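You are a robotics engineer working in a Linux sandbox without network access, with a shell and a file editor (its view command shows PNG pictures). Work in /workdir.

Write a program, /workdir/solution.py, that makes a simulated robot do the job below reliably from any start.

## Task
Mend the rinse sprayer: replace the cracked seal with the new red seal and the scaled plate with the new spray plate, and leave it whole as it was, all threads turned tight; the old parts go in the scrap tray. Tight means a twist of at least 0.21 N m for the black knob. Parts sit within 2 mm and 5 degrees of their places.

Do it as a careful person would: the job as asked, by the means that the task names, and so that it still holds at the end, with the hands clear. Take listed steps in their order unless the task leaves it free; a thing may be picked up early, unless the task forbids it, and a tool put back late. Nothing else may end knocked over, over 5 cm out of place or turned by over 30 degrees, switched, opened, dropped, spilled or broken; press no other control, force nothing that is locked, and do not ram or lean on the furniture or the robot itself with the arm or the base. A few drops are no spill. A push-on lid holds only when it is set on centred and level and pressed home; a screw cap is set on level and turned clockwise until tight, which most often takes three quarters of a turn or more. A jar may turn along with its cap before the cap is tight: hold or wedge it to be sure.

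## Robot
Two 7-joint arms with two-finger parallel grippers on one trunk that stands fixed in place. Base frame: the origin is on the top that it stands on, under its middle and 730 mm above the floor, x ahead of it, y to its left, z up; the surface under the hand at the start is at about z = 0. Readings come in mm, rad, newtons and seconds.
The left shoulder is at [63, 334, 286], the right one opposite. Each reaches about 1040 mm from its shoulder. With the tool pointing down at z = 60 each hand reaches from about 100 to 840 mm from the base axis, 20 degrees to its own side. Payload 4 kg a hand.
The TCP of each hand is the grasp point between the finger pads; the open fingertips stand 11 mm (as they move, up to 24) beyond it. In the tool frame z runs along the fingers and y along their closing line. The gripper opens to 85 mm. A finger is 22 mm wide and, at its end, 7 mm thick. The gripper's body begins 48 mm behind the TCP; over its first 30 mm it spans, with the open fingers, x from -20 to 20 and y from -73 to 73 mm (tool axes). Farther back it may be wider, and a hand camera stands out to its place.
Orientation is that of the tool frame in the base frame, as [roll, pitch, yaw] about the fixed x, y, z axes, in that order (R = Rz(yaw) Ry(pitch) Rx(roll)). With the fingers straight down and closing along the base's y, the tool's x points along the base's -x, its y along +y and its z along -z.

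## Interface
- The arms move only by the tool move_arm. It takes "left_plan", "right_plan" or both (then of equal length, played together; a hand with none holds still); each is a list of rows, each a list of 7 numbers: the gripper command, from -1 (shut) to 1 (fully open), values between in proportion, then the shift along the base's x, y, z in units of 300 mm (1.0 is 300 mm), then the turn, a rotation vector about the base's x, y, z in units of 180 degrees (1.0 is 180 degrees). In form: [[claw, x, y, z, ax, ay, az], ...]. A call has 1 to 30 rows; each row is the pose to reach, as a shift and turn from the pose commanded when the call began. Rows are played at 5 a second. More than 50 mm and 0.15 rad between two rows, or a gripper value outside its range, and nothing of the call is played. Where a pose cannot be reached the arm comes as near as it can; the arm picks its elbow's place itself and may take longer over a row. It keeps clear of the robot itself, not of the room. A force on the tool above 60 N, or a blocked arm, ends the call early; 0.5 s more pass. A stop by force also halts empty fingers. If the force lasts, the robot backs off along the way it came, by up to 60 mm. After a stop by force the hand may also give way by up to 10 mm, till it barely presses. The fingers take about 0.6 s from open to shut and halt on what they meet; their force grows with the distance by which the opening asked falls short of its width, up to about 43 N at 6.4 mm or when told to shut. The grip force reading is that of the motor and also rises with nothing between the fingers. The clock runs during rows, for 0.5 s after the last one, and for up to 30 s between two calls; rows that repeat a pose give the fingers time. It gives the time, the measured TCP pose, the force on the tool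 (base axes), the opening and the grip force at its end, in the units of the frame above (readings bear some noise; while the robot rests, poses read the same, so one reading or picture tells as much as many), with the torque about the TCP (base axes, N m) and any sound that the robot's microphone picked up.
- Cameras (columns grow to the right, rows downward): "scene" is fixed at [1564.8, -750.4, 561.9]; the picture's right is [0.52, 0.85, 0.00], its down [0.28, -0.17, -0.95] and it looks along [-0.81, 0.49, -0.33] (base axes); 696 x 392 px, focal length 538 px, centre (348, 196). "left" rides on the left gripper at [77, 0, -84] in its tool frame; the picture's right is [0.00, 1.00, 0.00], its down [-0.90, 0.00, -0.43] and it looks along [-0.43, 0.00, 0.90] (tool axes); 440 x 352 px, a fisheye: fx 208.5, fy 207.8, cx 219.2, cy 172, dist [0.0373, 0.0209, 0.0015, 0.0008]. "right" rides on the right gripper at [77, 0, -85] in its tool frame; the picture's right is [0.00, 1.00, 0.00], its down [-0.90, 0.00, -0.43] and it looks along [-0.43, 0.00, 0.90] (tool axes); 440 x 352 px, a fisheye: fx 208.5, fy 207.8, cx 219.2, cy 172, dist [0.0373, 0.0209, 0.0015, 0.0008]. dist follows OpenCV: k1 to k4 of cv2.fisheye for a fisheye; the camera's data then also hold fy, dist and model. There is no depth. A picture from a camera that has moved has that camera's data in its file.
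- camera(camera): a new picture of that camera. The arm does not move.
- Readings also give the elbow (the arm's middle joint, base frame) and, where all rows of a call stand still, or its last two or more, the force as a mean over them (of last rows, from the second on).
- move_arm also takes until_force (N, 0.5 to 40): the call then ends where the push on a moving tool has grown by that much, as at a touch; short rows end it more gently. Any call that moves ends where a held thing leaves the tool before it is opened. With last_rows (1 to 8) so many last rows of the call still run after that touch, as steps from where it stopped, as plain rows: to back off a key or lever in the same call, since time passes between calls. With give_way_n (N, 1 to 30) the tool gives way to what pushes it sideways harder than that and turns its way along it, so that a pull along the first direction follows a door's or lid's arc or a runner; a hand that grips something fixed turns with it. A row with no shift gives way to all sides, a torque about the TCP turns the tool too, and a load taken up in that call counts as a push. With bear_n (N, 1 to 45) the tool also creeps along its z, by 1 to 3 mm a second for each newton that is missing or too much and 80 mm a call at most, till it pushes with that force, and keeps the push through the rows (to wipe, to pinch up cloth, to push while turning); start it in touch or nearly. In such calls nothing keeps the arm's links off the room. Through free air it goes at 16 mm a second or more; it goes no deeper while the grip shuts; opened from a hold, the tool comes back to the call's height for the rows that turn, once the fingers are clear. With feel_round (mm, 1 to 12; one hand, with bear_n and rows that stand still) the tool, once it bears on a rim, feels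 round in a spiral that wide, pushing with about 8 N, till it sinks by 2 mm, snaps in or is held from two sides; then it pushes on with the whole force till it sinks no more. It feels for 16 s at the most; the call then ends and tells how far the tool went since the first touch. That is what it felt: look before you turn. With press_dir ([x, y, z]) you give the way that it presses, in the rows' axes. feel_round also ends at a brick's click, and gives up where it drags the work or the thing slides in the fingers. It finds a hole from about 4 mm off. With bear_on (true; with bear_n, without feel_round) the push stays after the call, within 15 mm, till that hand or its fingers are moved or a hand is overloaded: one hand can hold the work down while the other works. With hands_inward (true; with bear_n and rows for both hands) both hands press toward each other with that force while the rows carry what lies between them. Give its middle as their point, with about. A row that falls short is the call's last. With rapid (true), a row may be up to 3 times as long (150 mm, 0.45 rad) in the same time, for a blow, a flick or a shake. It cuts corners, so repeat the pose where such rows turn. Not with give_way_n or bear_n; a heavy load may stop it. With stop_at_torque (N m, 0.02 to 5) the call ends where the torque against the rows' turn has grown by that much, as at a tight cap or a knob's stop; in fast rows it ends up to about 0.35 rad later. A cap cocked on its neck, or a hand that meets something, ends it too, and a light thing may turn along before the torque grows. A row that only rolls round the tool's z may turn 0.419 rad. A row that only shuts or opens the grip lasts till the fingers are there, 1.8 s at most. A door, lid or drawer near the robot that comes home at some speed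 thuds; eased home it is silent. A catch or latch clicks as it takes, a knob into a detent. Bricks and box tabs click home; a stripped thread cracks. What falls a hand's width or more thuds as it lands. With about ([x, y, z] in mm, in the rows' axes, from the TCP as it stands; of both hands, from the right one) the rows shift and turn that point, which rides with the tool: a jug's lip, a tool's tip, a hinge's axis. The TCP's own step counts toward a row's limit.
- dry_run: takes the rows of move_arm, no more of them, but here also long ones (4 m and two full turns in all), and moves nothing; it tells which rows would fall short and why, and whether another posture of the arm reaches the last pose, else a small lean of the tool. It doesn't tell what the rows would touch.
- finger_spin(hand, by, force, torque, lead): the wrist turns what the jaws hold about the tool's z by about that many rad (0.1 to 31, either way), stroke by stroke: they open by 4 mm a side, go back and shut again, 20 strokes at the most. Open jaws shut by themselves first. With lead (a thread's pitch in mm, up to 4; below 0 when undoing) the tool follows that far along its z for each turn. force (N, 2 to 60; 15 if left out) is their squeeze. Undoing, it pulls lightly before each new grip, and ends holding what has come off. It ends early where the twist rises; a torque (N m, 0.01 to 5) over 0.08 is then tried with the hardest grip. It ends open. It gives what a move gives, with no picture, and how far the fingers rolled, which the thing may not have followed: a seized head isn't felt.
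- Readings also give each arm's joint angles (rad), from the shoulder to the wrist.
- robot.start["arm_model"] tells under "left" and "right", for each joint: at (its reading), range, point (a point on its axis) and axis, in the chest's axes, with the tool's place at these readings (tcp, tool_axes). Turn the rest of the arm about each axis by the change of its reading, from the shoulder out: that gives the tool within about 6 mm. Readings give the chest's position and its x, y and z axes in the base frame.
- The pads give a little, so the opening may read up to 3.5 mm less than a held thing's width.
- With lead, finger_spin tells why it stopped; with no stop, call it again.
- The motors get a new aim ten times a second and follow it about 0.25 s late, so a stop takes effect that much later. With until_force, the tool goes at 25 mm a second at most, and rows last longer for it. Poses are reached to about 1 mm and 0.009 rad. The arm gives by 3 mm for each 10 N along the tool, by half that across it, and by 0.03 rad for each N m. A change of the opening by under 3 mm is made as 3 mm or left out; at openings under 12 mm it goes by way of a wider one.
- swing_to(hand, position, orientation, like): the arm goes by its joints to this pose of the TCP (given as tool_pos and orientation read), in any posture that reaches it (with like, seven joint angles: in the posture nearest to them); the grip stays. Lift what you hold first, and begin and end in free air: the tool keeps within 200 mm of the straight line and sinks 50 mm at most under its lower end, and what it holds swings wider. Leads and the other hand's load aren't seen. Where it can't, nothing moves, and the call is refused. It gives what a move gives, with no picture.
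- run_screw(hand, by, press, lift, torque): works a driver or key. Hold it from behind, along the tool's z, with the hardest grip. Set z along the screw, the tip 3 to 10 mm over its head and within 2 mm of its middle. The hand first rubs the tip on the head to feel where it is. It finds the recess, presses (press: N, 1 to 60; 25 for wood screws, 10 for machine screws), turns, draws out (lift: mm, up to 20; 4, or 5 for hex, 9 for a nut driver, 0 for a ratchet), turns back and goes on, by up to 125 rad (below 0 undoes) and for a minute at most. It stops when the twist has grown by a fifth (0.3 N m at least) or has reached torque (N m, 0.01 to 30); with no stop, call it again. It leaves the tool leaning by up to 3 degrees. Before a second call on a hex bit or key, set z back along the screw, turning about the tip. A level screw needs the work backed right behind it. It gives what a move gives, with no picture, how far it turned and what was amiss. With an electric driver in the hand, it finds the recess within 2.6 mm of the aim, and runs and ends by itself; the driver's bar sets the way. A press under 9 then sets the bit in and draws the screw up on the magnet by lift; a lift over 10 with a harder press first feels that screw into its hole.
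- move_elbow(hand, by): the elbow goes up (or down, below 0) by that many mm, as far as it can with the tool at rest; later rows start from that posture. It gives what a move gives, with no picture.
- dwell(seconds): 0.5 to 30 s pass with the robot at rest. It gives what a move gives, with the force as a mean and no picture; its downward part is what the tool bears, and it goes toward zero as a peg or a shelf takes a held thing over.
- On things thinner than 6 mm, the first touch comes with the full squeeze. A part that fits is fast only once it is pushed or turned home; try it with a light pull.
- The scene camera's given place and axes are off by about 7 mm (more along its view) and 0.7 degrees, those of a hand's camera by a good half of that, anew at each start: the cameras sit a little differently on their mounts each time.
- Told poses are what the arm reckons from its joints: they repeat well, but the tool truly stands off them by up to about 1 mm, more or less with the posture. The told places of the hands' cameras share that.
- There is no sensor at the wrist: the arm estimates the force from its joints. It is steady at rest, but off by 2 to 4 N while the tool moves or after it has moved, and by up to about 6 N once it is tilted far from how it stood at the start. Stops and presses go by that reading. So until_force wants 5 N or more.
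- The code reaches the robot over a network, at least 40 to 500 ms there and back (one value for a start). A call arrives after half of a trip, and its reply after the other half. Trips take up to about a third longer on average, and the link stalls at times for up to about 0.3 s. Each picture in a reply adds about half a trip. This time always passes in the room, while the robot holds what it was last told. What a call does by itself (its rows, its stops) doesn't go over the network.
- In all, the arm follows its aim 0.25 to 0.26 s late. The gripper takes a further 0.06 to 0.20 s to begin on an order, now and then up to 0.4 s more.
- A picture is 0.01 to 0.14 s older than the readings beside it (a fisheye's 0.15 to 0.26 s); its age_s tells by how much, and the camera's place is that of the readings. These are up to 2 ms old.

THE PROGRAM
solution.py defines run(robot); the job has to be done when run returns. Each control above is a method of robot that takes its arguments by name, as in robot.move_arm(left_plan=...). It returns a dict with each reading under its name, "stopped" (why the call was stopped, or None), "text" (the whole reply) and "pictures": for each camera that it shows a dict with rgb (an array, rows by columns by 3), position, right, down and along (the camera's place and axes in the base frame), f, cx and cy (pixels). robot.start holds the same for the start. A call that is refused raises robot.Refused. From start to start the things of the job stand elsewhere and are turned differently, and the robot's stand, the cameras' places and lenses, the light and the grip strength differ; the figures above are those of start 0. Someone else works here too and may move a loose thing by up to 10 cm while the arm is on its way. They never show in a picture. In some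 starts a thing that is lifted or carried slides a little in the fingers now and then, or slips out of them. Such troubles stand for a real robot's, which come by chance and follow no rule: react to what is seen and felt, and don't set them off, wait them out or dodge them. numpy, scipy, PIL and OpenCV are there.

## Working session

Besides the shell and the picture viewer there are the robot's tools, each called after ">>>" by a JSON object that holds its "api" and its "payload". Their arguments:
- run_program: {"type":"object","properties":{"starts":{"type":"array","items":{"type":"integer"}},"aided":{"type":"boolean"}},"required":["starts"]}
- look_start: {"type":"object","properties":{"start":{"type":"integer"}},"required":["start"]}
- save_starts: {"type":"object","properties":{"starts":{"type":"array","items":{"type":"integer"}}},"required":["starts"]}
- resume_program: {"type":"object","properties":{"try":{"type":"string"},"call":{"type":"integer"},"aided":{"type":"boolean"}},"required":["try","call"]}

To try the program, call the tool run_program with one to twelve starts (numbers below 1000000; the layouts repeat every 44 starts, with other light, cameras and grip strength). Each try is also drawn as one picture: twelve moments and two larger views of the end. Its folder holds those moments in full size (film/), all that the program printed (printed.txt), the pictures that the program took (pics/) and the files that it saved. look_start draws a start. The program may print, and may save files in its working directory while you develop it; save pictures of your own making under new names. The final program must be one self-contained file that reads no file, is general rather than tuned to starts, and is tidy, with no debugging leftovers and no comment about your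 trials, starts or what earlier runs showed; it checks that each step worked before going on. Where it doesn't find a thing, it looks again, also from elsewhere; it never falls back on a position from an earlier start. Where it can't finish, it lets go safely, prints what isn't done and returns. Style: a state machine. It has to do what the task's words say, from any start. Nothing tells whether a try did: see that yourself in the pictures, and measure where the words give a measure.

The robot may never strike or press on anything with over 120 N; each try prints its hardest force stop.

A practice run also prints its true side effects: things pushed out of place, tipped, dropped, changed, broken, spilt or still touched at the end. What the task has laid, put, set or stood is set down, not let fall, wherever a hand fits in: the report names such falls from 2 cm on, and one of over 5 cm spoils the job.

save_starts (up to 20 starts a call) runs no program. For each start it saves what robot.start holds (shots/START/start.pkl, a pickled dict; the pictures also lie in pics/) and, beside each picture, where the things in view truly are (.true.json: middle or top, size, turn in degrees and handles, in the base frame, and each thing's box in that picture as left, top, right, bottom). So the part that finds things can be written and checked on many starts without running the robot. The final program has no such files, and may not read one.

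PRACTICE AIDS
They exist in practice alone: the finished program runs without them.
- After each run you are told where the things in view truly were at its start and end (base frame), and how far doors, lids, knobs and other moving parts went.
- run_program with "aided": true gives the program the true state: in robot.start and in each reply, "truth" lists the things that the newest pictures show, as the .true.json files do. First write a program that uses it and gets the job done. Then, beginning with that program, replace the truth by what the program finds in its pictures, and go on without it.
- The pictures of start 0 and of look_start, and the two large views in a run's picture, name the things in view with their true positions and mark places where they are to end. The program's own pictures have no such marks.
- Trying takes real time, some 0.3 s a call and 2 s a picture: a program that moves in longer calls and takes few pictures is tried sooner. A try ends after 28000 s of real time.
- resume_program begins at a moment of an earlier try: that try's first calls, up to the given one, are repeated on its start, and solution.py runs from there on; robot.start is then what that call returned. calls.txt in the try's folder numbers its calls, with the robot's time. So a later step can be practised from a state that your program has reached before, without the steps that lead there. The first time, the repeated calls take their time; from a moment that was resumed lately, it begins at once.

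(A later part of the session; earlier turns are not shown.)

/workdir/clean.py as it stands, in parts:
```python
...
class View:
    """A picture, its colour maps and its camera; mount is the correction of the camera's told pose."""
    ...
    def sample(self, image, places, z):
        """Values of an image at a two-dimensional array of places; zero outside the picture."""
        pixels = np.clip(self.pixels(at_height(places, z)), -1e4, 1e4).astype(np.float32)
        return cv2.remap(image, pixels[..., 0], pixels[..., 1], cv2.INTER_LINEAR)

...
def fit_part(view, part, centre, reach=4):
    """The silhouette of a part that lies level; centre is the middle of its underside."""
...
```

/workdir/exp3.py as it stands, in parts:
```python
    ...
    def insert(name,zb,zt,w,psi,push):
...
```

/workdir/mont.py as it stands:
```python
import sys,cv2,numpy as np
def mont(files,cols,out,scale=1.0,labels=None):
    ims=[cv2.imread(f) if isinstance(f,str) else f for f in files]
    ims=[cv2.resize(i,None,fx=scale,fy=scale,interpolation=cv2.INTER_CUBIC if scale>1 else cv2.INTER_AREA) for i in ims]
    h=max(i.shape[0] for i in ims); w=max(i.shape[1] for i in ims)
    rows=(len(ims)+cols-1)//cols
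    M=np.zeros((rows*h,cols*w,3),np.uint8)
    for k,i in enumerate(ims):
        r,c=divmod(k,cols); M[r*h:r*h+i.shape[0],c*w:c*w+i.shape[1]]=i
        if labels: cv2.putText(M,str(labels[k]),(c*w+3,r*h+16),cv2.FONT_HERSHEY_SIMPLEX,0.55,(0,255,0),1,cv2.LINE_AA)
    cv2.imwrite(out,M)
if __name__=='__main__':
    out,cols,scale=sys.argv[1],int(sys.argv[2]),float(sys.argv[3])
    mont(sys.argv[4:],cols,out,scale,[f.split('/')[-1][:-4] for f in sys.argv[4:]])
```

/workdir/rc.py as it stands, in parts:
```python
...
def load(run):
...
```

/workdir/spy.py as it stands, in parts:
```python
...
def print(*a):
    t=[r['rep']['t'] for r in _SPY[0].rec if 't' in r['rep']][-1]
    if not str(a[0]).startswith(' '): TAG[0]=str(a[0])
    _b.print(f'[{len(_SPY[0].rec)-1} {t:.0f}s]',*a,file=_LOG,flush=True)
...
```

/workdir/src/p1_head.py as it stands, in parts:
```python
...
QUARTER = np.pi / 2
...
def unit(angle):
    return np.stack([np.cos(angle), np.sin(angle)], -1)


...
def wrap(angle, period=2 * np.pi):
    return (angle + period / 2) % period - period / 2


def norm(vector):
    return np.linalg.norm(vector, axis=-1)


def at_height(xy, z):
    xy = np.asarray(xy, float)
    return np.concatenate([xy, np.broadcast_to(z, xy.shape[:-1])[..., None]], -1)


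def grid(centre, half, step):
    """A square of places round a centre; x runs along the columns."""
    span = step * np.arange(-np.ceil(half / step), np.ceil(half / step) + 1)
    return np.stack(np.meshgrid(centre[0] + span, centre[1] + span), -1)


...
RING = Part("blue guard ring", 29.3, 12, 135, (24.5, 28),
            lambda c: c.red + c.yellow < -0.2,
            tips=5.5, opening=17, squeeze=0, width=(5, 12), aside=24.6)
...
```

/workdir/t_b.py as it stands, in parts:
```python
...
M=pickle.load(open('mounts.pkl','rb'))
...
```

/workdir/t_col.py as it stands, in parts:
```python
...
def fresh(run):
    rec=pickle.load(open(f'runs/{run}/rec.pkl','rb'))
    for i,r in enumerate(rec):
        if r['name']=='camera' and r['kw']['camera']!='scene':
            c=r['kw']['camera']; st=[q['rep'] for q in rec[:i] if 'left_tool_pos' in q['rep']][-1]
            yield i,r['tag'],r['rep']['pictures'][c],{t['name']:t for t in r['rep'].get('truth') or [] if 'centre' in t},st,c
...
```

>>> {"api": "run_program", "payload": {"starts": [45,48,47,77], "aided": true}}

```text
start 45: the program ran to its end; ended at 769 s after 374 calls; force stops 0; side effects: none; picture: runs/013_start45/film.png
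truly, at the start (base frame, mm): rinse sprayer middle [630.0, 267.0, 85.0], turned -148.0 degrees; red seal middle [588.0, 109.0, 13.0], turned -179.0 degrees; spray plate middle [429.0, 148.0, 14.0], turned 47.0 degrees; blue guard ring middle [630.0, 267.0, 141.0], turned -148.0 degrees; black knob middle [630.0, 267.0, 152.0], turned -148.0 degrees; cracked seal middle [630.0, 267.0, 118.0], turned -148.0 degrees; scaled plate middle [630.0, 267.0, 129.0], turned -148.0 degrees; scrap tray top [890.0, 200.0, 12.0], turned -180.0 degrees; sprayer leaflet middle [525.0, -133.0, 133.0], turned 171.0 degrees; yellow prep board middle [590.0, 200.0, 4.0], turned -180.0 degrees
truly, at the end (base frame, mm): rinse sprayer middle [630.0, 267.0, 85.0], turned -148.0 degrees; red seal middle [629.0, 267.0, 118.0], turned -154.0 degrees; spray plate middle [429.0, 148.0, 14.0], turned 47.0 degrees; blue guard ring middle [715.0, 134.0, 14.0], turned -144.0 degrees; black knob middle [446.0, 288.0, 21.0], turned -155.0 degrees; cracked seal middle [907.0, 194.0, 17.0], turned -153.0 degrees; scaled plate middle [844.0, 182.0, 18.0], turned -161.0 degrees; scrap tray top [890.0, 200.0, 12.0], turned 180.0 degrees
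[374 769s] Not done: fit: spray plate; fit: blue guard ring; align: blue guard ring; fit: black knob; tighten: black knob; inspect

start 48: the program ran to its end; ended at 909 s after 472 calls; force stops 0; side effects: none; picture: runs/013_start48/film.png
truly, at the start (base frame, mm): rinse sprayer middle [515.0, 58.0, 85.0], turned 23.0 degrees; red seal middle [724.0, 80.0, 13.0], turned 101.0 degrees; spray plate middle [638.0, 201.0, 14.0], turned 71.0 degrees; blue guard ring middle [515.0, 58.0, 141.0], turned 23.0 degrees; black knob middle [515.0, 58.0, 152.0], turned 23.0 degrees; cracked seal middle [515.0, 58.0, 118.0], turned 23.0 degrees; scaled plate middle [515.0, 58.0, 129.0], turned 23.0 degrees; scrap tray top [283.0, -129.0, 12.0], turned 45.0 degrees; sprayer leaflet middle [325.0, 342.0, 133.0], turned 48.0 degrees; yellow prep board middle [496.0, 82.0, 4.0], turned 45.0 degrees; scrap tray middle [283.0, -129.0, 21.0], turned 45.0 degrees
truly, at the end (base frame, mm): rinse sprayer middle [515.0, 58.0, 85.0], turned 23.0 degrees; red seal middle [515.0, 58.0, 118.0], turned 107.0 degrees; spray plate middle [638.0, 201.0, 14.0], turned 71.0 degrees; blue guard ring middle [398.0, -27.0, 14.0], turned 16.0 degrees; black knob middle [354.0, 60.0, 21.0], turned 33.0 degrees; cracked seal middle [267.0, -103.0, 17.0], turned 121.0 degrees; scaled plate middle [320.0, -123.0, 18.0], turned -33.0 degrees; scrap tray top [283.0, -129.0, 12.0], turned 45.0 degrees; sprayer leaflet middle [325.0, 342.0, 133.0], turned 48.0 degrees
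[472 909s] Not done: fit: spray plate; fit: blue guard ring; align: blue guard ring; fit: black knob; tighten: black knob; inspect

start 47: the program ran to its end; ended at 1060 s after 475 calls; force stops 0; side effects: spray plate old was dropped, not set down; picture: runs/013_start47/film.png
truly, at the start (base frame, mm): rinse sprayer middle [519.0, 54.0, 85.0], turned 27.0 degrees; red seal middle [715.0, 94.0, 13.0], turned -7.0 degrees; spray plate middle [440.0, 185.0, 14.0], turned -26.0 degrees; blue guard ring middle [519.0, 54.0, 141.0], turned 27.0 degrees; black knob middle [519.0, 54.0, 152.0], turned 27.0 degrees; cracked seal middle [519.0, 54.0, 118.0], turned 27.0 degrees; scaled plate middle [519.0, 54.0, 129.0], turned 27.0 degrees; scrap tray top [301.0, -113.0, 12.0], turned 45.0 degrees; sprayer leaflet middle [284.0, 297.0, 133.0], turned 44.0 degrees; yellow prep board middle [515.0, 98.0, 4.0], turned 45.0 degrees; scrap tray middle [301.0, -113.0, 21.0], turned 45.0 degrees
truly, at the end (base frame, mm): rinse sprayer middle [519.0, 54.0, 85.0], turned 27.0 degrees; red seal middle [715.0, 94.0, 13.0], turned -7.0 degrees; spray plate middle [440.0, 185.0, 14.0], turned -26.0 degrees; blue guard ring middle [406.0, -17.0, 14.0], turned 15.0 degrees; black knob middle [363.0, 69.0, 21.0], turned 42.0 degrees; cracked seal middle [519.0, 54.0, 118.0], turned 27.0 degrees; scaled plate middle [424.0, -19.0, 26.0], turned 27.0 degrees; scrap tray top [301.0, -113.0, 12.0], turned 45.0 degrees; sprayer leaflet middle [284.0, 297.0, 133.0], turned 44.0 degrees
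truly, parts that move: brown carton back bottom flap turns from 90 (shut) to 0 (open) degrees: 0 at the start, 0 to 0 on the way, 0 at the end; brown carton left bottom flap turns from 90 (shut) to 0 (open) degrees: 0 at the start, 0 to 0 on the way, 0 at the end; brown carton front bottom flap turns from 90 (shut) to 0 (open) degrees: 0 at the start, 0 to 0 on the way, 0 at the end
[475 1060s] Not done: scrap: scaled plate; scrap: cracked seal; fit: red seal; fit: spray plate; fit: blue guard ring; align: blue guard ring; fit: black knob; tighten: black knob; inspect

start 77: the program ran to its end; ended at 868 s after 449 calls; force stops 0; side effects: none; picture: runs/013_start77/film.png
truly, at the start (base frame, mm): rinse sprayer middle [609.0, -131.0, 85.0], turned 6.0 degrees; red seal middle [769.0, -309.0, 13.0], turned 178.0 degrees; spray plate middle [738.0, -169.0, 14.0], turned -19.0 degrees; blue guard ring middle [609.0, -131.0, 141.0], turned 6.0 degrees; black knob middle [609.0, -131.0, 152.0], turned 6.0 degrees; cracked seal middle [609.0, -131.0, 118.0], turned 6.0 degrees; scaled plate middle [609.0, -131.0, 129.0], turned 6.0 degrees; scrap tray top [335.0, -195.0, 12.0], turned 0.0 degrees; sprayer leaflet middle [536.0, 133.0, 133.0], turned 8.0 degrees; scrap tray middle [335.0, -195.0, 21.0], turned 0.0 degrees
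truly, at the end (base frame, mm): rinse sprayer middle [609.0, -131.0, 85.0], turned 6.0 degrees; red seal middle [609.0, -131.0, 118.0], turned -160.0 degrees; spray plate middle [738.0, -169.0, 14.0], turned -19.0 degrees; blue guard ring middle [656.0, -278.0, 14.0], turned -39.0 degrees; black knob middle [566.0, -278.0, 21.0], turned 2.0 degrees; cracked seal middle [377.0, -201.0, 17.0], turned 0.0 degrees; scaled plate middle [324.0, -170.0, 18.0], turned 72.0 degrees; scrap tray top [335.0, -195.0, 12.0], turned 0.0 degrees
truly, parts that move: brown carton left bottom flap turns from 90 (shut) to 0 (open) degrees: 0 at the start, 0 to 0 on the way, 0 at the end; brown carton front bottom flap turns from 90 (shut) to 0 (open) degrees: 0 at the start, 0 to 0 on the way, 0 at the end; brown carton back bottom flap turns from 90 (shut) to 0 (open) degrees: 0 at the start, 0 to 0 on the way, 0 at the end; brown carton right bottom flap turns from 90 (shut) to 0 (open) degrees: -0 at the start, -0 to -0 on the way, -0 at the end
[449 868s] Not done: fit: spray plate; fit: blue guard ring; align: blue guard ring; fit: black knob; tighten: black knob; inspect
```

```bash
cd /workdir && cat > lg.sh <<'E'
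#!/bin/bash
# lg.sh run [head]
sed 's/blue guard ring/ring/g; s/black knob/knob/g; s/the //g' runs/$1/log.txt | cut -c1-110 | head -${2:-60} | tr '\n' ' ' | sed 's/  */ /g'; echo
E
for r in 45 47 48 77; do ./lg.sh 013_start$r 26; done; python3 - <<'E'
import pickle
rec=pickle.load(open('/workdir/runs/013_start45/rec.pkl','rb'))
for i,r in enumerate(rec):
    if r['name'] in('finger_spin','swing_to'):
        rep=r['rep']; print(i,r['name'],r['kw'].get('by'),{k:v for k,v in rep.items() if not k.startswith(('left_','right_','chest')) and k not in('text','truth','pictures')},rep['left_tool_pos'],rep['left_grip_width'],rep['left_joint angles'],rep['right_joint angles'] if i<6 else '')
E
```

```text
[0 0s] survey [6 24s] calibrate [20 50s] unscrew: knob [31 278s] set aside: knob [43 301s] lift off: ring [52 316s] set aside: ring [63 334s] lift off: scaled plate [71 350s] scrap: scaled plate [84 370s] lift off: cracked seal [93 389s] scrap: cracked seal [104 408s] fetch: red seal [115 423s] fit: red seal [129 448s] fetch: spray plate [137 458s] spray plate is not between fingers [140 463s] fetch: spray plate [146 470s] spray plate is not between fingers [149 475s] fetch: spray plate [156 484s] spray plate is not between fingers [159 488s] fetch: spray plate [166 496s] spray plate is not between fingers [169 501s] fetch: spray plate [176 509s] spray plate is not between fingers [179 514s] fetch: spray plate [187 523s] spray plate is not between fingers [190 528s] fetch: spray plate [198 538s] spray plate is not between fingers 
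[0 0s] survey [6 23s] calibrate [35 81s] unscrew: knob [45 314s] set aside: knob [57 340s] lift off: ring [66 356s] set aside: ring [77 375s] lift off: scaled plate [84 392s] scrap: scaled plate [85 394s] scaled plate is not in fingers [86 395s] search: scaled plate [90 399s] fetch: scaled plate [102 415s] scaled plate is not seen [103 417s] search: scaled plate [125 456s] fetch: scaled plate [139 479s] scaled plate is not seen [140 480s] search: scaled plate [162 520s] fetch: scaled plate [176 542s] scaled plate is not seen [177 544s] search: scaled plate [199 584s] fetch: scaled plate [213 606s] scaled plate is not seen [214 607s] search: scaled plate [236 647s] fetch: scaled plate [250 669s] scaled plate is not seen [251 671s] search: scaled plate [273 711s] fetch: scaled plate 
[0 0s] survey [6 22s] calibrate [35 75s] unscrew: knob [46 304s] set aside: knob [58 327s] lift off: ring [67 342s] ring is caught on stud [68 343s] lift off: ring [77 358s] ring is caught on stud [78 359s] lift off: ring [86 373s] set aside: ring [97 390s] lift off: scaled plate [105 406s] scrap: scaled plate [116 429s] lift off: cracked seal [124 447s] scrap: cracked seal [135 472s] fetch: red seal [141 482s] red seal is not between fingers [144 486s] fetch: red seal [155 499s] set aside: red seal [160 508s] red seal is not in fingers [164 512s] search: red seal [170 522s] fetch: red seal [182 537s] set aside: red seal [194 554s] fetch: red seal [206 569s] fit: red seal [220 592s] fetch: spray plate [228 602s] spray plate is not between fingers 
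[0 0s] survey [6 24s] calibrate [20 49s] unscrew: knob [31 282s] set aside: knob [43 306s] lift off: ring [52 321s] ring is caught on stud [53 322s] lift off: ring [63 338s] ring is caught on stud [64 339s] lift off: ring [73 354s] set aside: ring [84 372s] lift off: scaled plate [92 388s] scrap: scaled plate [103 411s] lift off: cracked seal [112 430s] scrap: cracked seal [123 449s] fetch: red seal [135 466s] set aside: red seal [140 474s] red seal is not in fingers [144 479s] search: red seal [148 482s] fetch: red seal [158 495s] set aside: red seal [170 512s] fetch: red seal [182 527s] fit: red seal [195 549s] fetch: spray plate [203 559s] spray plate is not between fingers [206 563s] fetch: spray plate [214 573s] spray plate is not between fingers 
2 swing_to None {'stopped': None, 't': 9.5} [299.7, 429.8, 399.8] 85.1 [-0.326, -0.131, 0.063, 1.682, 0.007, 1.592, -0.009] [0.754, 0.339, -0.033, 1.477, 0.012, 1.326, 2.353]
4 swing_to None {'stopped': None, 't': 18.6} [299.8, 429.9, 399.8] 85.1 [-0.325, -0.131, 0.063, 1.682, 0.007, 1.592, -0.009] [-0.351, -0.134, 0.042, 1.684, 0.003, 1.588, -0.002]
28 finger_spin -20 {'stopped': None, 't': 135.9, 'fingers rolled': -15.708, 'strokes': 6} [629.7, 267.4, 177.8] 41.6 [0.459, 0.803, 0.728, 1.225, -0.524, 1.304, -2.784] 
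29 finger_spin -20 {'stopped': None, 't': 206.9, 'fingers rolled': -12.566, 'strokes': 5} [629.7, 267.4, 180.9] 41.2 [0.463, 0.785, 0.714, 1.241, -0.506, 1.281, -2.793] 
30 finger_spin -20 {'stopped': 'it has come off its thread and is still held', 't': 275.7, 'fingers rolled': -12.566, 'strokes': 5} [629.7, 267.1, 189.5] 27.1 [0.464, 0.782, 0.717, 1.218, -0.49, 1.306, -2.8] 
```

```bash
cd /workdir && cat > rr.py <<'E'
import pickle,sys,numpy as np,cv2
from mont import mont
_C={}
def R(run):
    if run not in _C: _C.clear(); _C[run]=pickle.load(open(f'/workdir/runs/{run}/rec.pkl','rb'))
    return _C[run]
def side(r):
    kw=r['kw']; return kw.get('hand') or kw.get('camera') or ('left' if 'left_plan' in kw else 'right')
def line(run,i,names=()):
    r=R(run)[i]; rep=r['rep']; h=side(r); o=f"{i} {r['name'][:6]}"
    if h+'_tool_pos' in rep:
        g=lambda k:rep[h+'_'+k]
        o+=f" {h[0]} n{len(r['kw'].get(h+'_plan',[]))} {''.join(f'{k[:5]}={v} ' for k,v in r['kw'].items() if 'plan' not in k and k not in('hand','position','orientation','like','lead','force'))}t{rep['t']:.0f} p{g('tool_pos')} F{g('wrist_force')} w{g('grip_width')} g{g('gripper_force')} {(rep['stopped'] or '').replace('stopped in row','row')[:60]}"
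        if 'fingers rolled' in rep: o+=f" rolled {rep['fingers rolled']}/{rep['strokes']}"
        if rep.get('heard'): o+=' HEARD '+str(rep['heard'])[:50]
    for t in rep.get('truth') or []:
        if 'centre' in t and any(n in t['name'] for n in names): o+=f" |{t['name'].split()[-1][:4]}{t['centre']} y{t['yaw']} t{t['tilt']}"
    return o.replace(', ',',').replace('.0,',',').replace('.0]',']')
def pics(items,cols=4,scale=1.0,out='v/a.png'):
    ims=[];lab=[]
    for run,i in items:
        rec=R(run)
        while rec[i]['name']!='camera': i-=1
        ims.append(np.ascontiguousarray(list(rec[i]['rep']['pictures'].values())[0]['rgb'][:,:,::-1])); lab.append(f"{run[-4:].lstrip('start')} {i} {rec[i]['tag'][:22]}")
    mont(ims,cols,out,scale,lab)
if __name__=='__main__':
    run=sys.argv[1]
    if run=='pics': pics([(a.split(':')[0],int(i)) for a in sys.argv[3:] for i in a.split(':')[1].split(',')],int(sys.argv[2]))
    else:
        for i in range(int(sys.argv[2]),min(int(sys.argv[3])+1,len(R(run)))): print(line(run,i,sys.argv[4:]))
E
python3 rr.py 013_start48 60 68 ring; python3 rr.py 013_start48 150 166 red; python3 rr.py 013_start47 80 86 scaled; python3 rr.py pics 4 013_start45:137,146 013_start48:141,160,228,65 013_start77:140,203 013_start47:90,92,96,125
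```

```text
60 camera |ring[515,58,141] y24.0 t0
61 move_a r n7 t331 p[492.8,68.7,204.7] F[2.4,-1.9,-0.4] w16.8 g0.0  |ring[515,58,141] y24.0 t0
62 move_a r n14 until=8 t335 p[491.9,69.4,164.7] F[-0.4,-1.4,0.5] w16.4 g0.0  |ring[515,58,141] y24.0 t0
63 move_a r n2 t336 p[491.9,69.3,164.4] F[-0.3,-0.7,0.7] w16.4 g0.1  |ring[515,58,141] y24.0 t0
64 camera |ring[515,58,141] y24.0 t0
65 move_a r n2 t337 p[493,67.4,164.4] F[0.2,-3.4,-0.4] w8.4 g37.1  |ring[516,58,141] y27.0 t1
66 move_a r n17 until=14 t341 p[494.1,67.5,205.4] F[0.7,-0.8,-0.5] w8.4 g36.6  |ring[517,58,182] y27.0 t0
67 move_a r n2 t342 p[493.9,67.8,203.9] F[0.2,-0.3,-0.8] w17.2 g0.0  |ring[514,58,141] y26.0 t0
68 move_a r n2 t343 p[493.9,67.8,203.9] F[0.3,-0.2,-0.7] w17.2 g0.1  |ring[514,58,141] y26.0 t0
150 move_a r n12 until=7 t494 p[721,80,33.3] F[2.6,0.7,-0.8] w64.9 g0.1  |seal[724,80,13] y101.0 t0
151 camera |seal[724,80,13] y101.0 t0
152 move_a r n2 t496 p[721.1,79.9,34.1] F[2.3,0.6,-0.4] w43.3 g3.6  |seal[723,81,13] y101.0 t0
153 move_a r n3 t497 p[721.1,79.6,68.4] F[1.4,0,-3] w43.3 g3.3  |seal[723,81,47] y101.0 t0
154 move_a r n8 t499 p[704.6,68.8,205] F[0.9,-1.3,-0.7] w43.3 g2.6  |seal[707,70,184] y101.0 t0
155 camera |seal[707,70,184] y101.0 t0
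156 move_a r n14 t502 p[457.1,9.4,205.2] F[0.8,-1.1,-0.4] w43.3 g3.3  |seal[455,7,185] y111.0 t17
157 camera |seal[455,7,185] y111.0 t17
158 move_a r n10 t505 p[479.1,182.2,206.2] F[4.4,-1.4,-1.7] w43.3 g3.1  |seal[477,180,185] y121.0 t17
159 move_a r n8 t508 p[484.7,190.1,71] F[1.9,-1.5,-0.9] w43.3 g3.4  |seal[483,187,50] y121.0 t17
160 camera |seal[483,187,50] y121.0 t17
161 camera |seal[483,187,50] y121.0 t17
162 move_a r n2 t509 p[484.7,190,70.9] F[1.9,-1.5,-0.6] w64.0 g0.0  |seal[480,184,13] y118.0 t0
163 move_a r n3 t510 p[485.2,190,106.9] F[1.9,-1.6,-1.8] w64.0 g0.1  |seal[480,184,13] y118.0 t0
164 move_a r n5 t512 p[479,182.2,205.3] F[3.2,0.4,-0.9] w64.0 g0.1  |seal[480,184,13] y118.0 t0
165 move_a r n7 t514 p[457.7,9.3,205.2] F[1.1,0.1,-0.9] w64.0 g0.2  |seal[480,184,13] y118.0 t0
166 camera |seal[480,184,13] y118.0 t0
80 move_a r n4 t379 p[519.6,55.2,204.6] F[-2.1,-0.2,0] w64.4 g0.1  |plat[519,54,129] y27.0 t0
81 move_a r n20 until=8 t384 p[519.3,55.4,146] F[-0.8,0.9,0.6] w64.4 g0.0  |plat[519,54,129] y27.0 t0
82 camera |plat[519,54,129] y27.0 t0
83 move_a r n2 t386 p[519.4,55.5,146.5] F[-1.1,0.7,2.9] w52.0 g37.6  |plat[519,54,129] y27.0 t0
84 move_a r n24 until=14 t392 p[519.5,55.5,205.3] F[-0.3,0.7,-2.1] w52.0 g37.3  |plat[519,54,188] y27.0 t0
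85 move_a r n19 t394 p[394.8,-45.9,204.7] F[0.6,-0.1,-0.6] w3.2 g2.7 row 9 (right hand): the held thing left the tool; the comman HEARD thud |plat[424,-19,26] y27.0 t0
86 move_a r n2 t395 p[394.6,-46.1,204.5] F[0.4,0.3,0] w63.6 g0.1  |plat[424,-19,26] y27.0 t0
```

View /workdir/v/a.png

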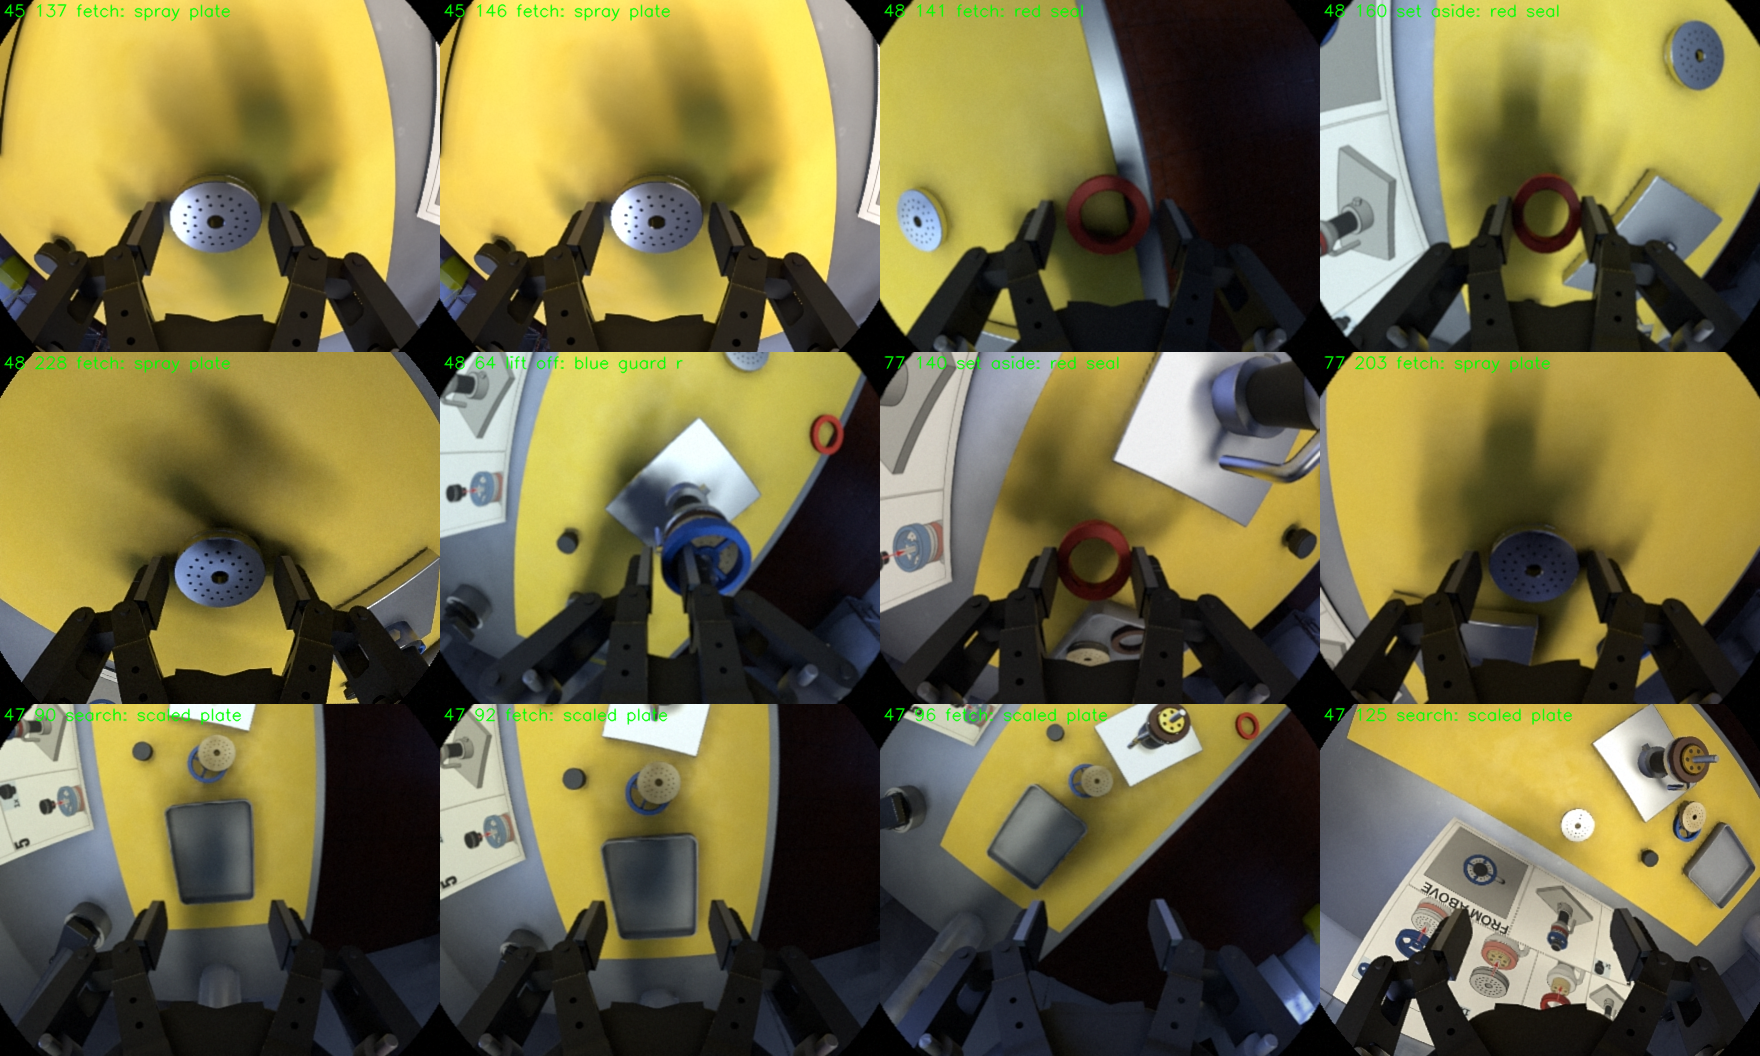

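```bash
cd /workdir && cat > /tmp/t.py <<'E'
import sys; sys.path.insert(0,'/workdir')
from rr import *
np.set_printoptions(precision=2,suppress=True,linewidth=200)
A=[];B=[]
for run in['013_start45','013_start47','013_start48','013_start77']:
    rec=R(run); last={}; cmd={}
    for i,r in enumerate(rec):
        rep=r['rep']; h=side(r)
        if h+'_tool_pos' not in rep: continue
        p=np.array(rep[h+'_tool_pos'])
        if r['name']=='move_arm' and h in cmd and not rep['stopped'] and 'bear_n' not in r['kw']:
            rows=np.array(r['kw'][h+'_plan']); d=rows[-1,1:4]*300; cmd[h]=cmd[h]+d
            if len(rows)==2 and 0.3<np.linalg.norm(d)<4 and np.allclose(rows[0],rows[1]): A.append((np.linalg.norm(d[:2]),np.linalg.norm((last[h]+d-p)[:2])))
            elif np.linalg.norm(d)>15: B.append((np.linalg.norm((cmd[h]-p)[:2]),abs((cmd[h]-p)[2]),'until_force' in r['kw']))
        else: cmd[h]=p
        last[h]=p
A=np.array(A);B=np.array(B)
print(len(A),'before',np.percentile(A[:,0],[10,50,90,100]),'after',np.percentile(A[:,1],[10,50,90,100]))
for g in(0,1): print('guarded' if g else 'free',(B[:,2]==g).sum(),np.percentile(B[B[:,2]==g,:2],[10,50,90,100],axis=0).T)
E
python3 /tmp/t.py
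```

```text
134 before [0.4  0.6  1.02 1.5 ] after [0.3  0.54 1.03 1.41]
free 844 [[0.25 0.59 1.04 1.7 ]
 [0.08 0.36 0.9  1.55]]
guarded 139 [[0.21 0.48 0.95 1.81]
 [0.08 0.43 1.03 4.06]]
```

```bash
cd /workdir && python3 rr.py 013_start45 119 129 red; python3 rr.py 013_start48 211 218 red;  python3 rr.py 013_start77 187 193 red; cat > /tmp/t.py <<'E'
import sys,glob,os; sys.path.insert(0,'/workdir')
from rr import *
for run in sorted(os.listdir('runs')):
    if not run.startswith(('011','013')): continue
    H=[];E=[]
    for r in R(run):
        h=side(r); rep=r['rep']
        if r['name']!='move_arm': continue
        ask=(r['kw'][h+'_plan'][-1][0]+1)*42.5; w,g=rep[h+'_grip_width'],rep[h+'_gripper_force']
        if abs(ask-44)<0.1 and 'red' in r['tag'] and w<47: H.append((w,g))
        elif ask>55: E.append(g)
    H=np.array(H)
    print(run[-2:],len(H) and (H[:,0].min(),H[:,0].max(),H[:,1].min(),H[:,1].max()),'empty',np.percentile(E,[90,100]).round(1),end=' | ')
E
python3 /tmp/t.py | sed 's/np.float64//g'
```

```text
119 move_a l n3 t429 p[629.5,268.2,192] F[-0.3,-1.3,1.3] w45.3 g2.0  |seal[629,268,173] y-154.0 t0
120 move_a l n2 t430 p[628.6,268.2,192] F[0.3,-1.2,1.1] w44.9 g2.0  |seal[628,268,173] y-154.0 t0
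121 camera |seal[628,268,173] y-154.0 t0
122 move_a l n30 until=6 t437 p[629.1,267.6,147.5] F[-1.1,0.1,0.9] w50.8 g23.5  |seal[629,268,129] y-154.0 t0
123 move_a l n11 until=6 t440 p[629.3,267.6,136.1] F[-1.6,0,1.4] w50.8 g23.4 row 11 (left hand): the force on the tool changed by as much |seal[629,267,118] y-154.0 t0
124 move_a l n8 until=18 t442 p[629.4,267.5,136] F[-6.2,0.6,14] w50.8 g23.5  |seal[629,267,118] y-154.0 t0
125 move_a l n2 t444 p[629,267.6,127.9] F[-1,-0.4,1.4] w58.0 g0.1  |seal[629,267,118] y-154.0 t0
126 move_a l n3 t445 p[629.3,267.5,163.6] F[-0.8,-1.5,0.5] w58.0 g0.1  |seal[629,267,118] y-154.0 t0
127 move_a l n3 t446 p[628.5,267.5,205.4] F[-0.7,-1.6,0.8] w58.0 g0.1  |seal[629,267,118] y-154.0 t0
128 move_a l n4 t448 p[552.4,276,205.2] F[-0.2,-0.9,0.1] w58.0 g0.1  |seal[629,267,118] y-154.0 t0
129 camera |seal[629,267,118] y-154.0 t0
211 move_a l n2 t575 p[515.6,57.7,192.7] F[0.2,0.1,1] w44.7 g2.4  |seal[515,58,173] y107.0 t0
212 camera |seal[515,58,173] y107.0 t0
213 move_a l n30 until=6 t582 p[515.2,57.6,147.5] F[-0.7,0.3,-0.4] w52.1 g23.7  |seal[515,58,128] y107.0 t0
214 move_a l n11 until=6 t585 p[515.2,57.3,137] F[-1,0.7,0.7] w52.1 g23.8 row 11 (left hand): the force on the tool changed by as much |seal[515,58,118] y107.0 t0
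215 move_a l n8 until=18 t587 p[515.4,57.2,136.9] F[-4.5,3.5,14.6] w52.1 g24.1  |seal[515,58,118] y107.0 t0
216 move_a l n2 t588 p[514.6,57.2,128.9] F[-0.8,1.1,0.5] w58.0 g0.1  |seal[515,58,118] y107.0 t0
217 move_a l n3 t589 p[515,57,163.9] F[-1.4,0.3,-0.1] w58.0 g0.0  |seal[515,58,118] y107.0 t0
218 move_a l n3 t590 p[514.8,57.3,205.5] F[-0.5,0.7,0.9] w58.0 g0.1  |seal[515,58,118] y107.0 t0
187 camera |seal[609,-131,173] y-160.0 t0
188 move_a r n30 until=6 t538 p[609.2,-131.2,147.7] F[-0.6,-0.3,2.2] w49.9 g28.1  |seal[609,-131,130] y-160.0 t0
189 move_a r n11 until=6 t541 p[608.9,-131.2,135.8] F[0.5,0.3,2.5] w49.9 g28.0 row 11 (right hand): the force on the tool changed by as muc |seal[609,-131,118] y-160.0 t0
190 move_a r n8 until=18 t544 p[609.1,-131,135.8] F[-3.5,-2,14.3] w49.9 g28.5  |seal[609,-131,118] y-160.0 t0
191 move_a r n2 t545 p[608.5,-131.4,128.2] F[0.5,-0.9,1.3] w58.3 g0.2  |seal[609,-131,118] y-160.0 t0
192 move_a r n3 t546 p[608.9,-131.1,162.8] F[0.5,0,-0.5] w58.3 g0.2  |seal[609,-131,118] y-160.0 t0
193 move_a r n3 t548 p[609.3,-131,204.8] F[0.3,-0.1,-0.4] w58.3 g0.3  |seal[609,-131,118] y-160.0 t0
45 ((45.3), (45.3), (2.2), (3.5)) empty [0.1 0.2] | 48 ((43.3), (43.3), (2.1), (3.5)) empty [0.1 0.2] | 49 ((44.9), (44.9), (2.3), (2.7)) empty [0.1 0.2] | 50 ((44.7), (45.2), (2.1), (2.9)) empty [0.1 0.2] | 52 ((44.0), (45.1), (0.0), (3.1)) empty [0.1 0.2] | 54 ((43.5), (43.5), (2.7), (3.8)) empty [0.1 0.2] | 56 ((42.8), (43.2), (2.8), (3.5)) empty [ 0.1 11.5] | 58 ((45.2), (45.2), (1.9), (2.8)) empty [0.1 0.2] | 64 ((44.8), (44.8), (2.0), (3.1)) empty [0.1 0.2] | 69 ((45.0), (45.3), (2.2), (3.3)) empty [0.2 0.2] | 73 ((40.3), (44.4), (0.0), (1.7)) empty [0.1 0.4] | 77 ((45.1), (45.1), (2.1), (2.5)) empty [0.1 0.2] | 45 ((44.9), (45.3), (1.3), (2.6)) empty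 [0.1 0.3] | 47 0 empty [0.1 0.2] | 48 ((43.3), (45.1), (2.0), (3.6)) empty [0.1 0.2] | 77 ((42.7), (44.9), (2.1), (3.7)) empty [0.1 0.3] | 
```

```bash
cd /workdir && cat > /tmp/t.py <<'E'
import sys; sys.path.insert(0,'/workdir')
from t_col import *
from mont import mont
def spoke2(view, centre, radii, z):
    angles = np.radians(np.arange(360))
    places = centre[:2] + np.linspace(*radii, 7)[:, None, None] * unit(angles)
    folded = np.clip(view.sample(view.blue, places, centre[2] + z),-0.5,0.4).mean(0).reshape(4, 90).mean(0)
    nearby = np.abs(wrap(angles[:90, None] - angles[:90], QUARTER))
    peak = angles[((nearby < 0.2) @ folded).argmax()]
    offsets = wrap(angles[:90] - peak, QUARTER)
    weights = np.maximum(folded - (folded.max() + folded.min()) / 2, 0) * (np.abs(offsets) < 0.45)
    return peak + weights @ offsets / (weights.sum() + 1e-9)
E=collections.defaultdict(list); ims=[]
for st in(45,49,69,77):
    for i,tag,pic,T,s,h in fresh(f'012_start{st}'):
        if tag not in('lifted','held','held blue guard ring','over') or 'blue guard ring' not in T or s[h+'_grip_width']<5: continue
        v=View(pic,M[st]); t=T['blue guard ring']; Rm=Rotation.from_euler('xyz',s[h+'_orientation']).as_matrix()
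        c=np.array(s[h+'_tool_pos'])+Rm@[0,24.6,30.5]
        f=fit_part(v,RING,c); c2=at_height(f.centre,c[2])
        E['centre'].append(norm(c2-c)); E['tilt'].append(t['tilt']); E['raw'].append(np.degrees(wrap(np.arctan2(Rm[0,1],-Rm[1,1])+QUARTER/2-np.radians(t['yaw']),QUARTER)))
        for radii in((12,17),(13,20)):
            for z in(2.5,4):
                for k,cc in(('nom',c),('fit',c2)): E[radii,z,k].append(np.degrees(wrap(spoke2(v,cc,radii,z)-np.radians(t['yaw']),QUARTER)))
        if len(ims)<16 and i%3==0: ims.append(cv2.resize(v.sample(v.rgb,grid((0,0),35,0.35)@np.array([Rm[:2,1],-Rm[:2,0]])+c[:2],c[2]+2.5),None,fx=1,fy=1)[...,::-1].astype(np.uint8))
for k,a in E.items(): print(k,len(a),np.percentile(a,[0,10,50,90,100]))
mont(ims,8,'v/a.png')
E
python3 /tmp/t.py
```

```text
centre 63 [+0.2 +0.5 +1.1 +1.8 +2.8]
tilt 63 [+0.0 +0.0 +1.0 +1.8 +7.0]
raw 63 [-40.0 -34.4 -15.3  +5.3  +9.0]
((12, 17), 2.5, 'nom') 63 [-11.2  -3.2  -1.4  +0.3  +5.7]
((12, 17), 2.5, 'fit') 63 [-2.6 -1.7 -0.4 +0.4 +1.0]
((12, 17), 4, 'nom') 63 [-5.0 -1.3 -0.1 +2.4 +8.9]
((12, 17), 4, 'fit') 63 [-1.1 -0.6 +0.8 +1.9 +2.6]
((13, 20), 2.5, 'nom') 63 [-8.0 -3.3 -1.3 +0.5 +5.7]
((13, 20), 2.5, 'fit') 63 [-2.9 -1.7 -0.5 +0.4 +0.9]
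((13, 20), 4, 'nom') 63 [-4.1 -1.3 +0.1 +2.4 +9.3]
((13, 20), 4, 'fit') 63 [-1.2 -0.6 +0.9 +1.8 +2.8]
```

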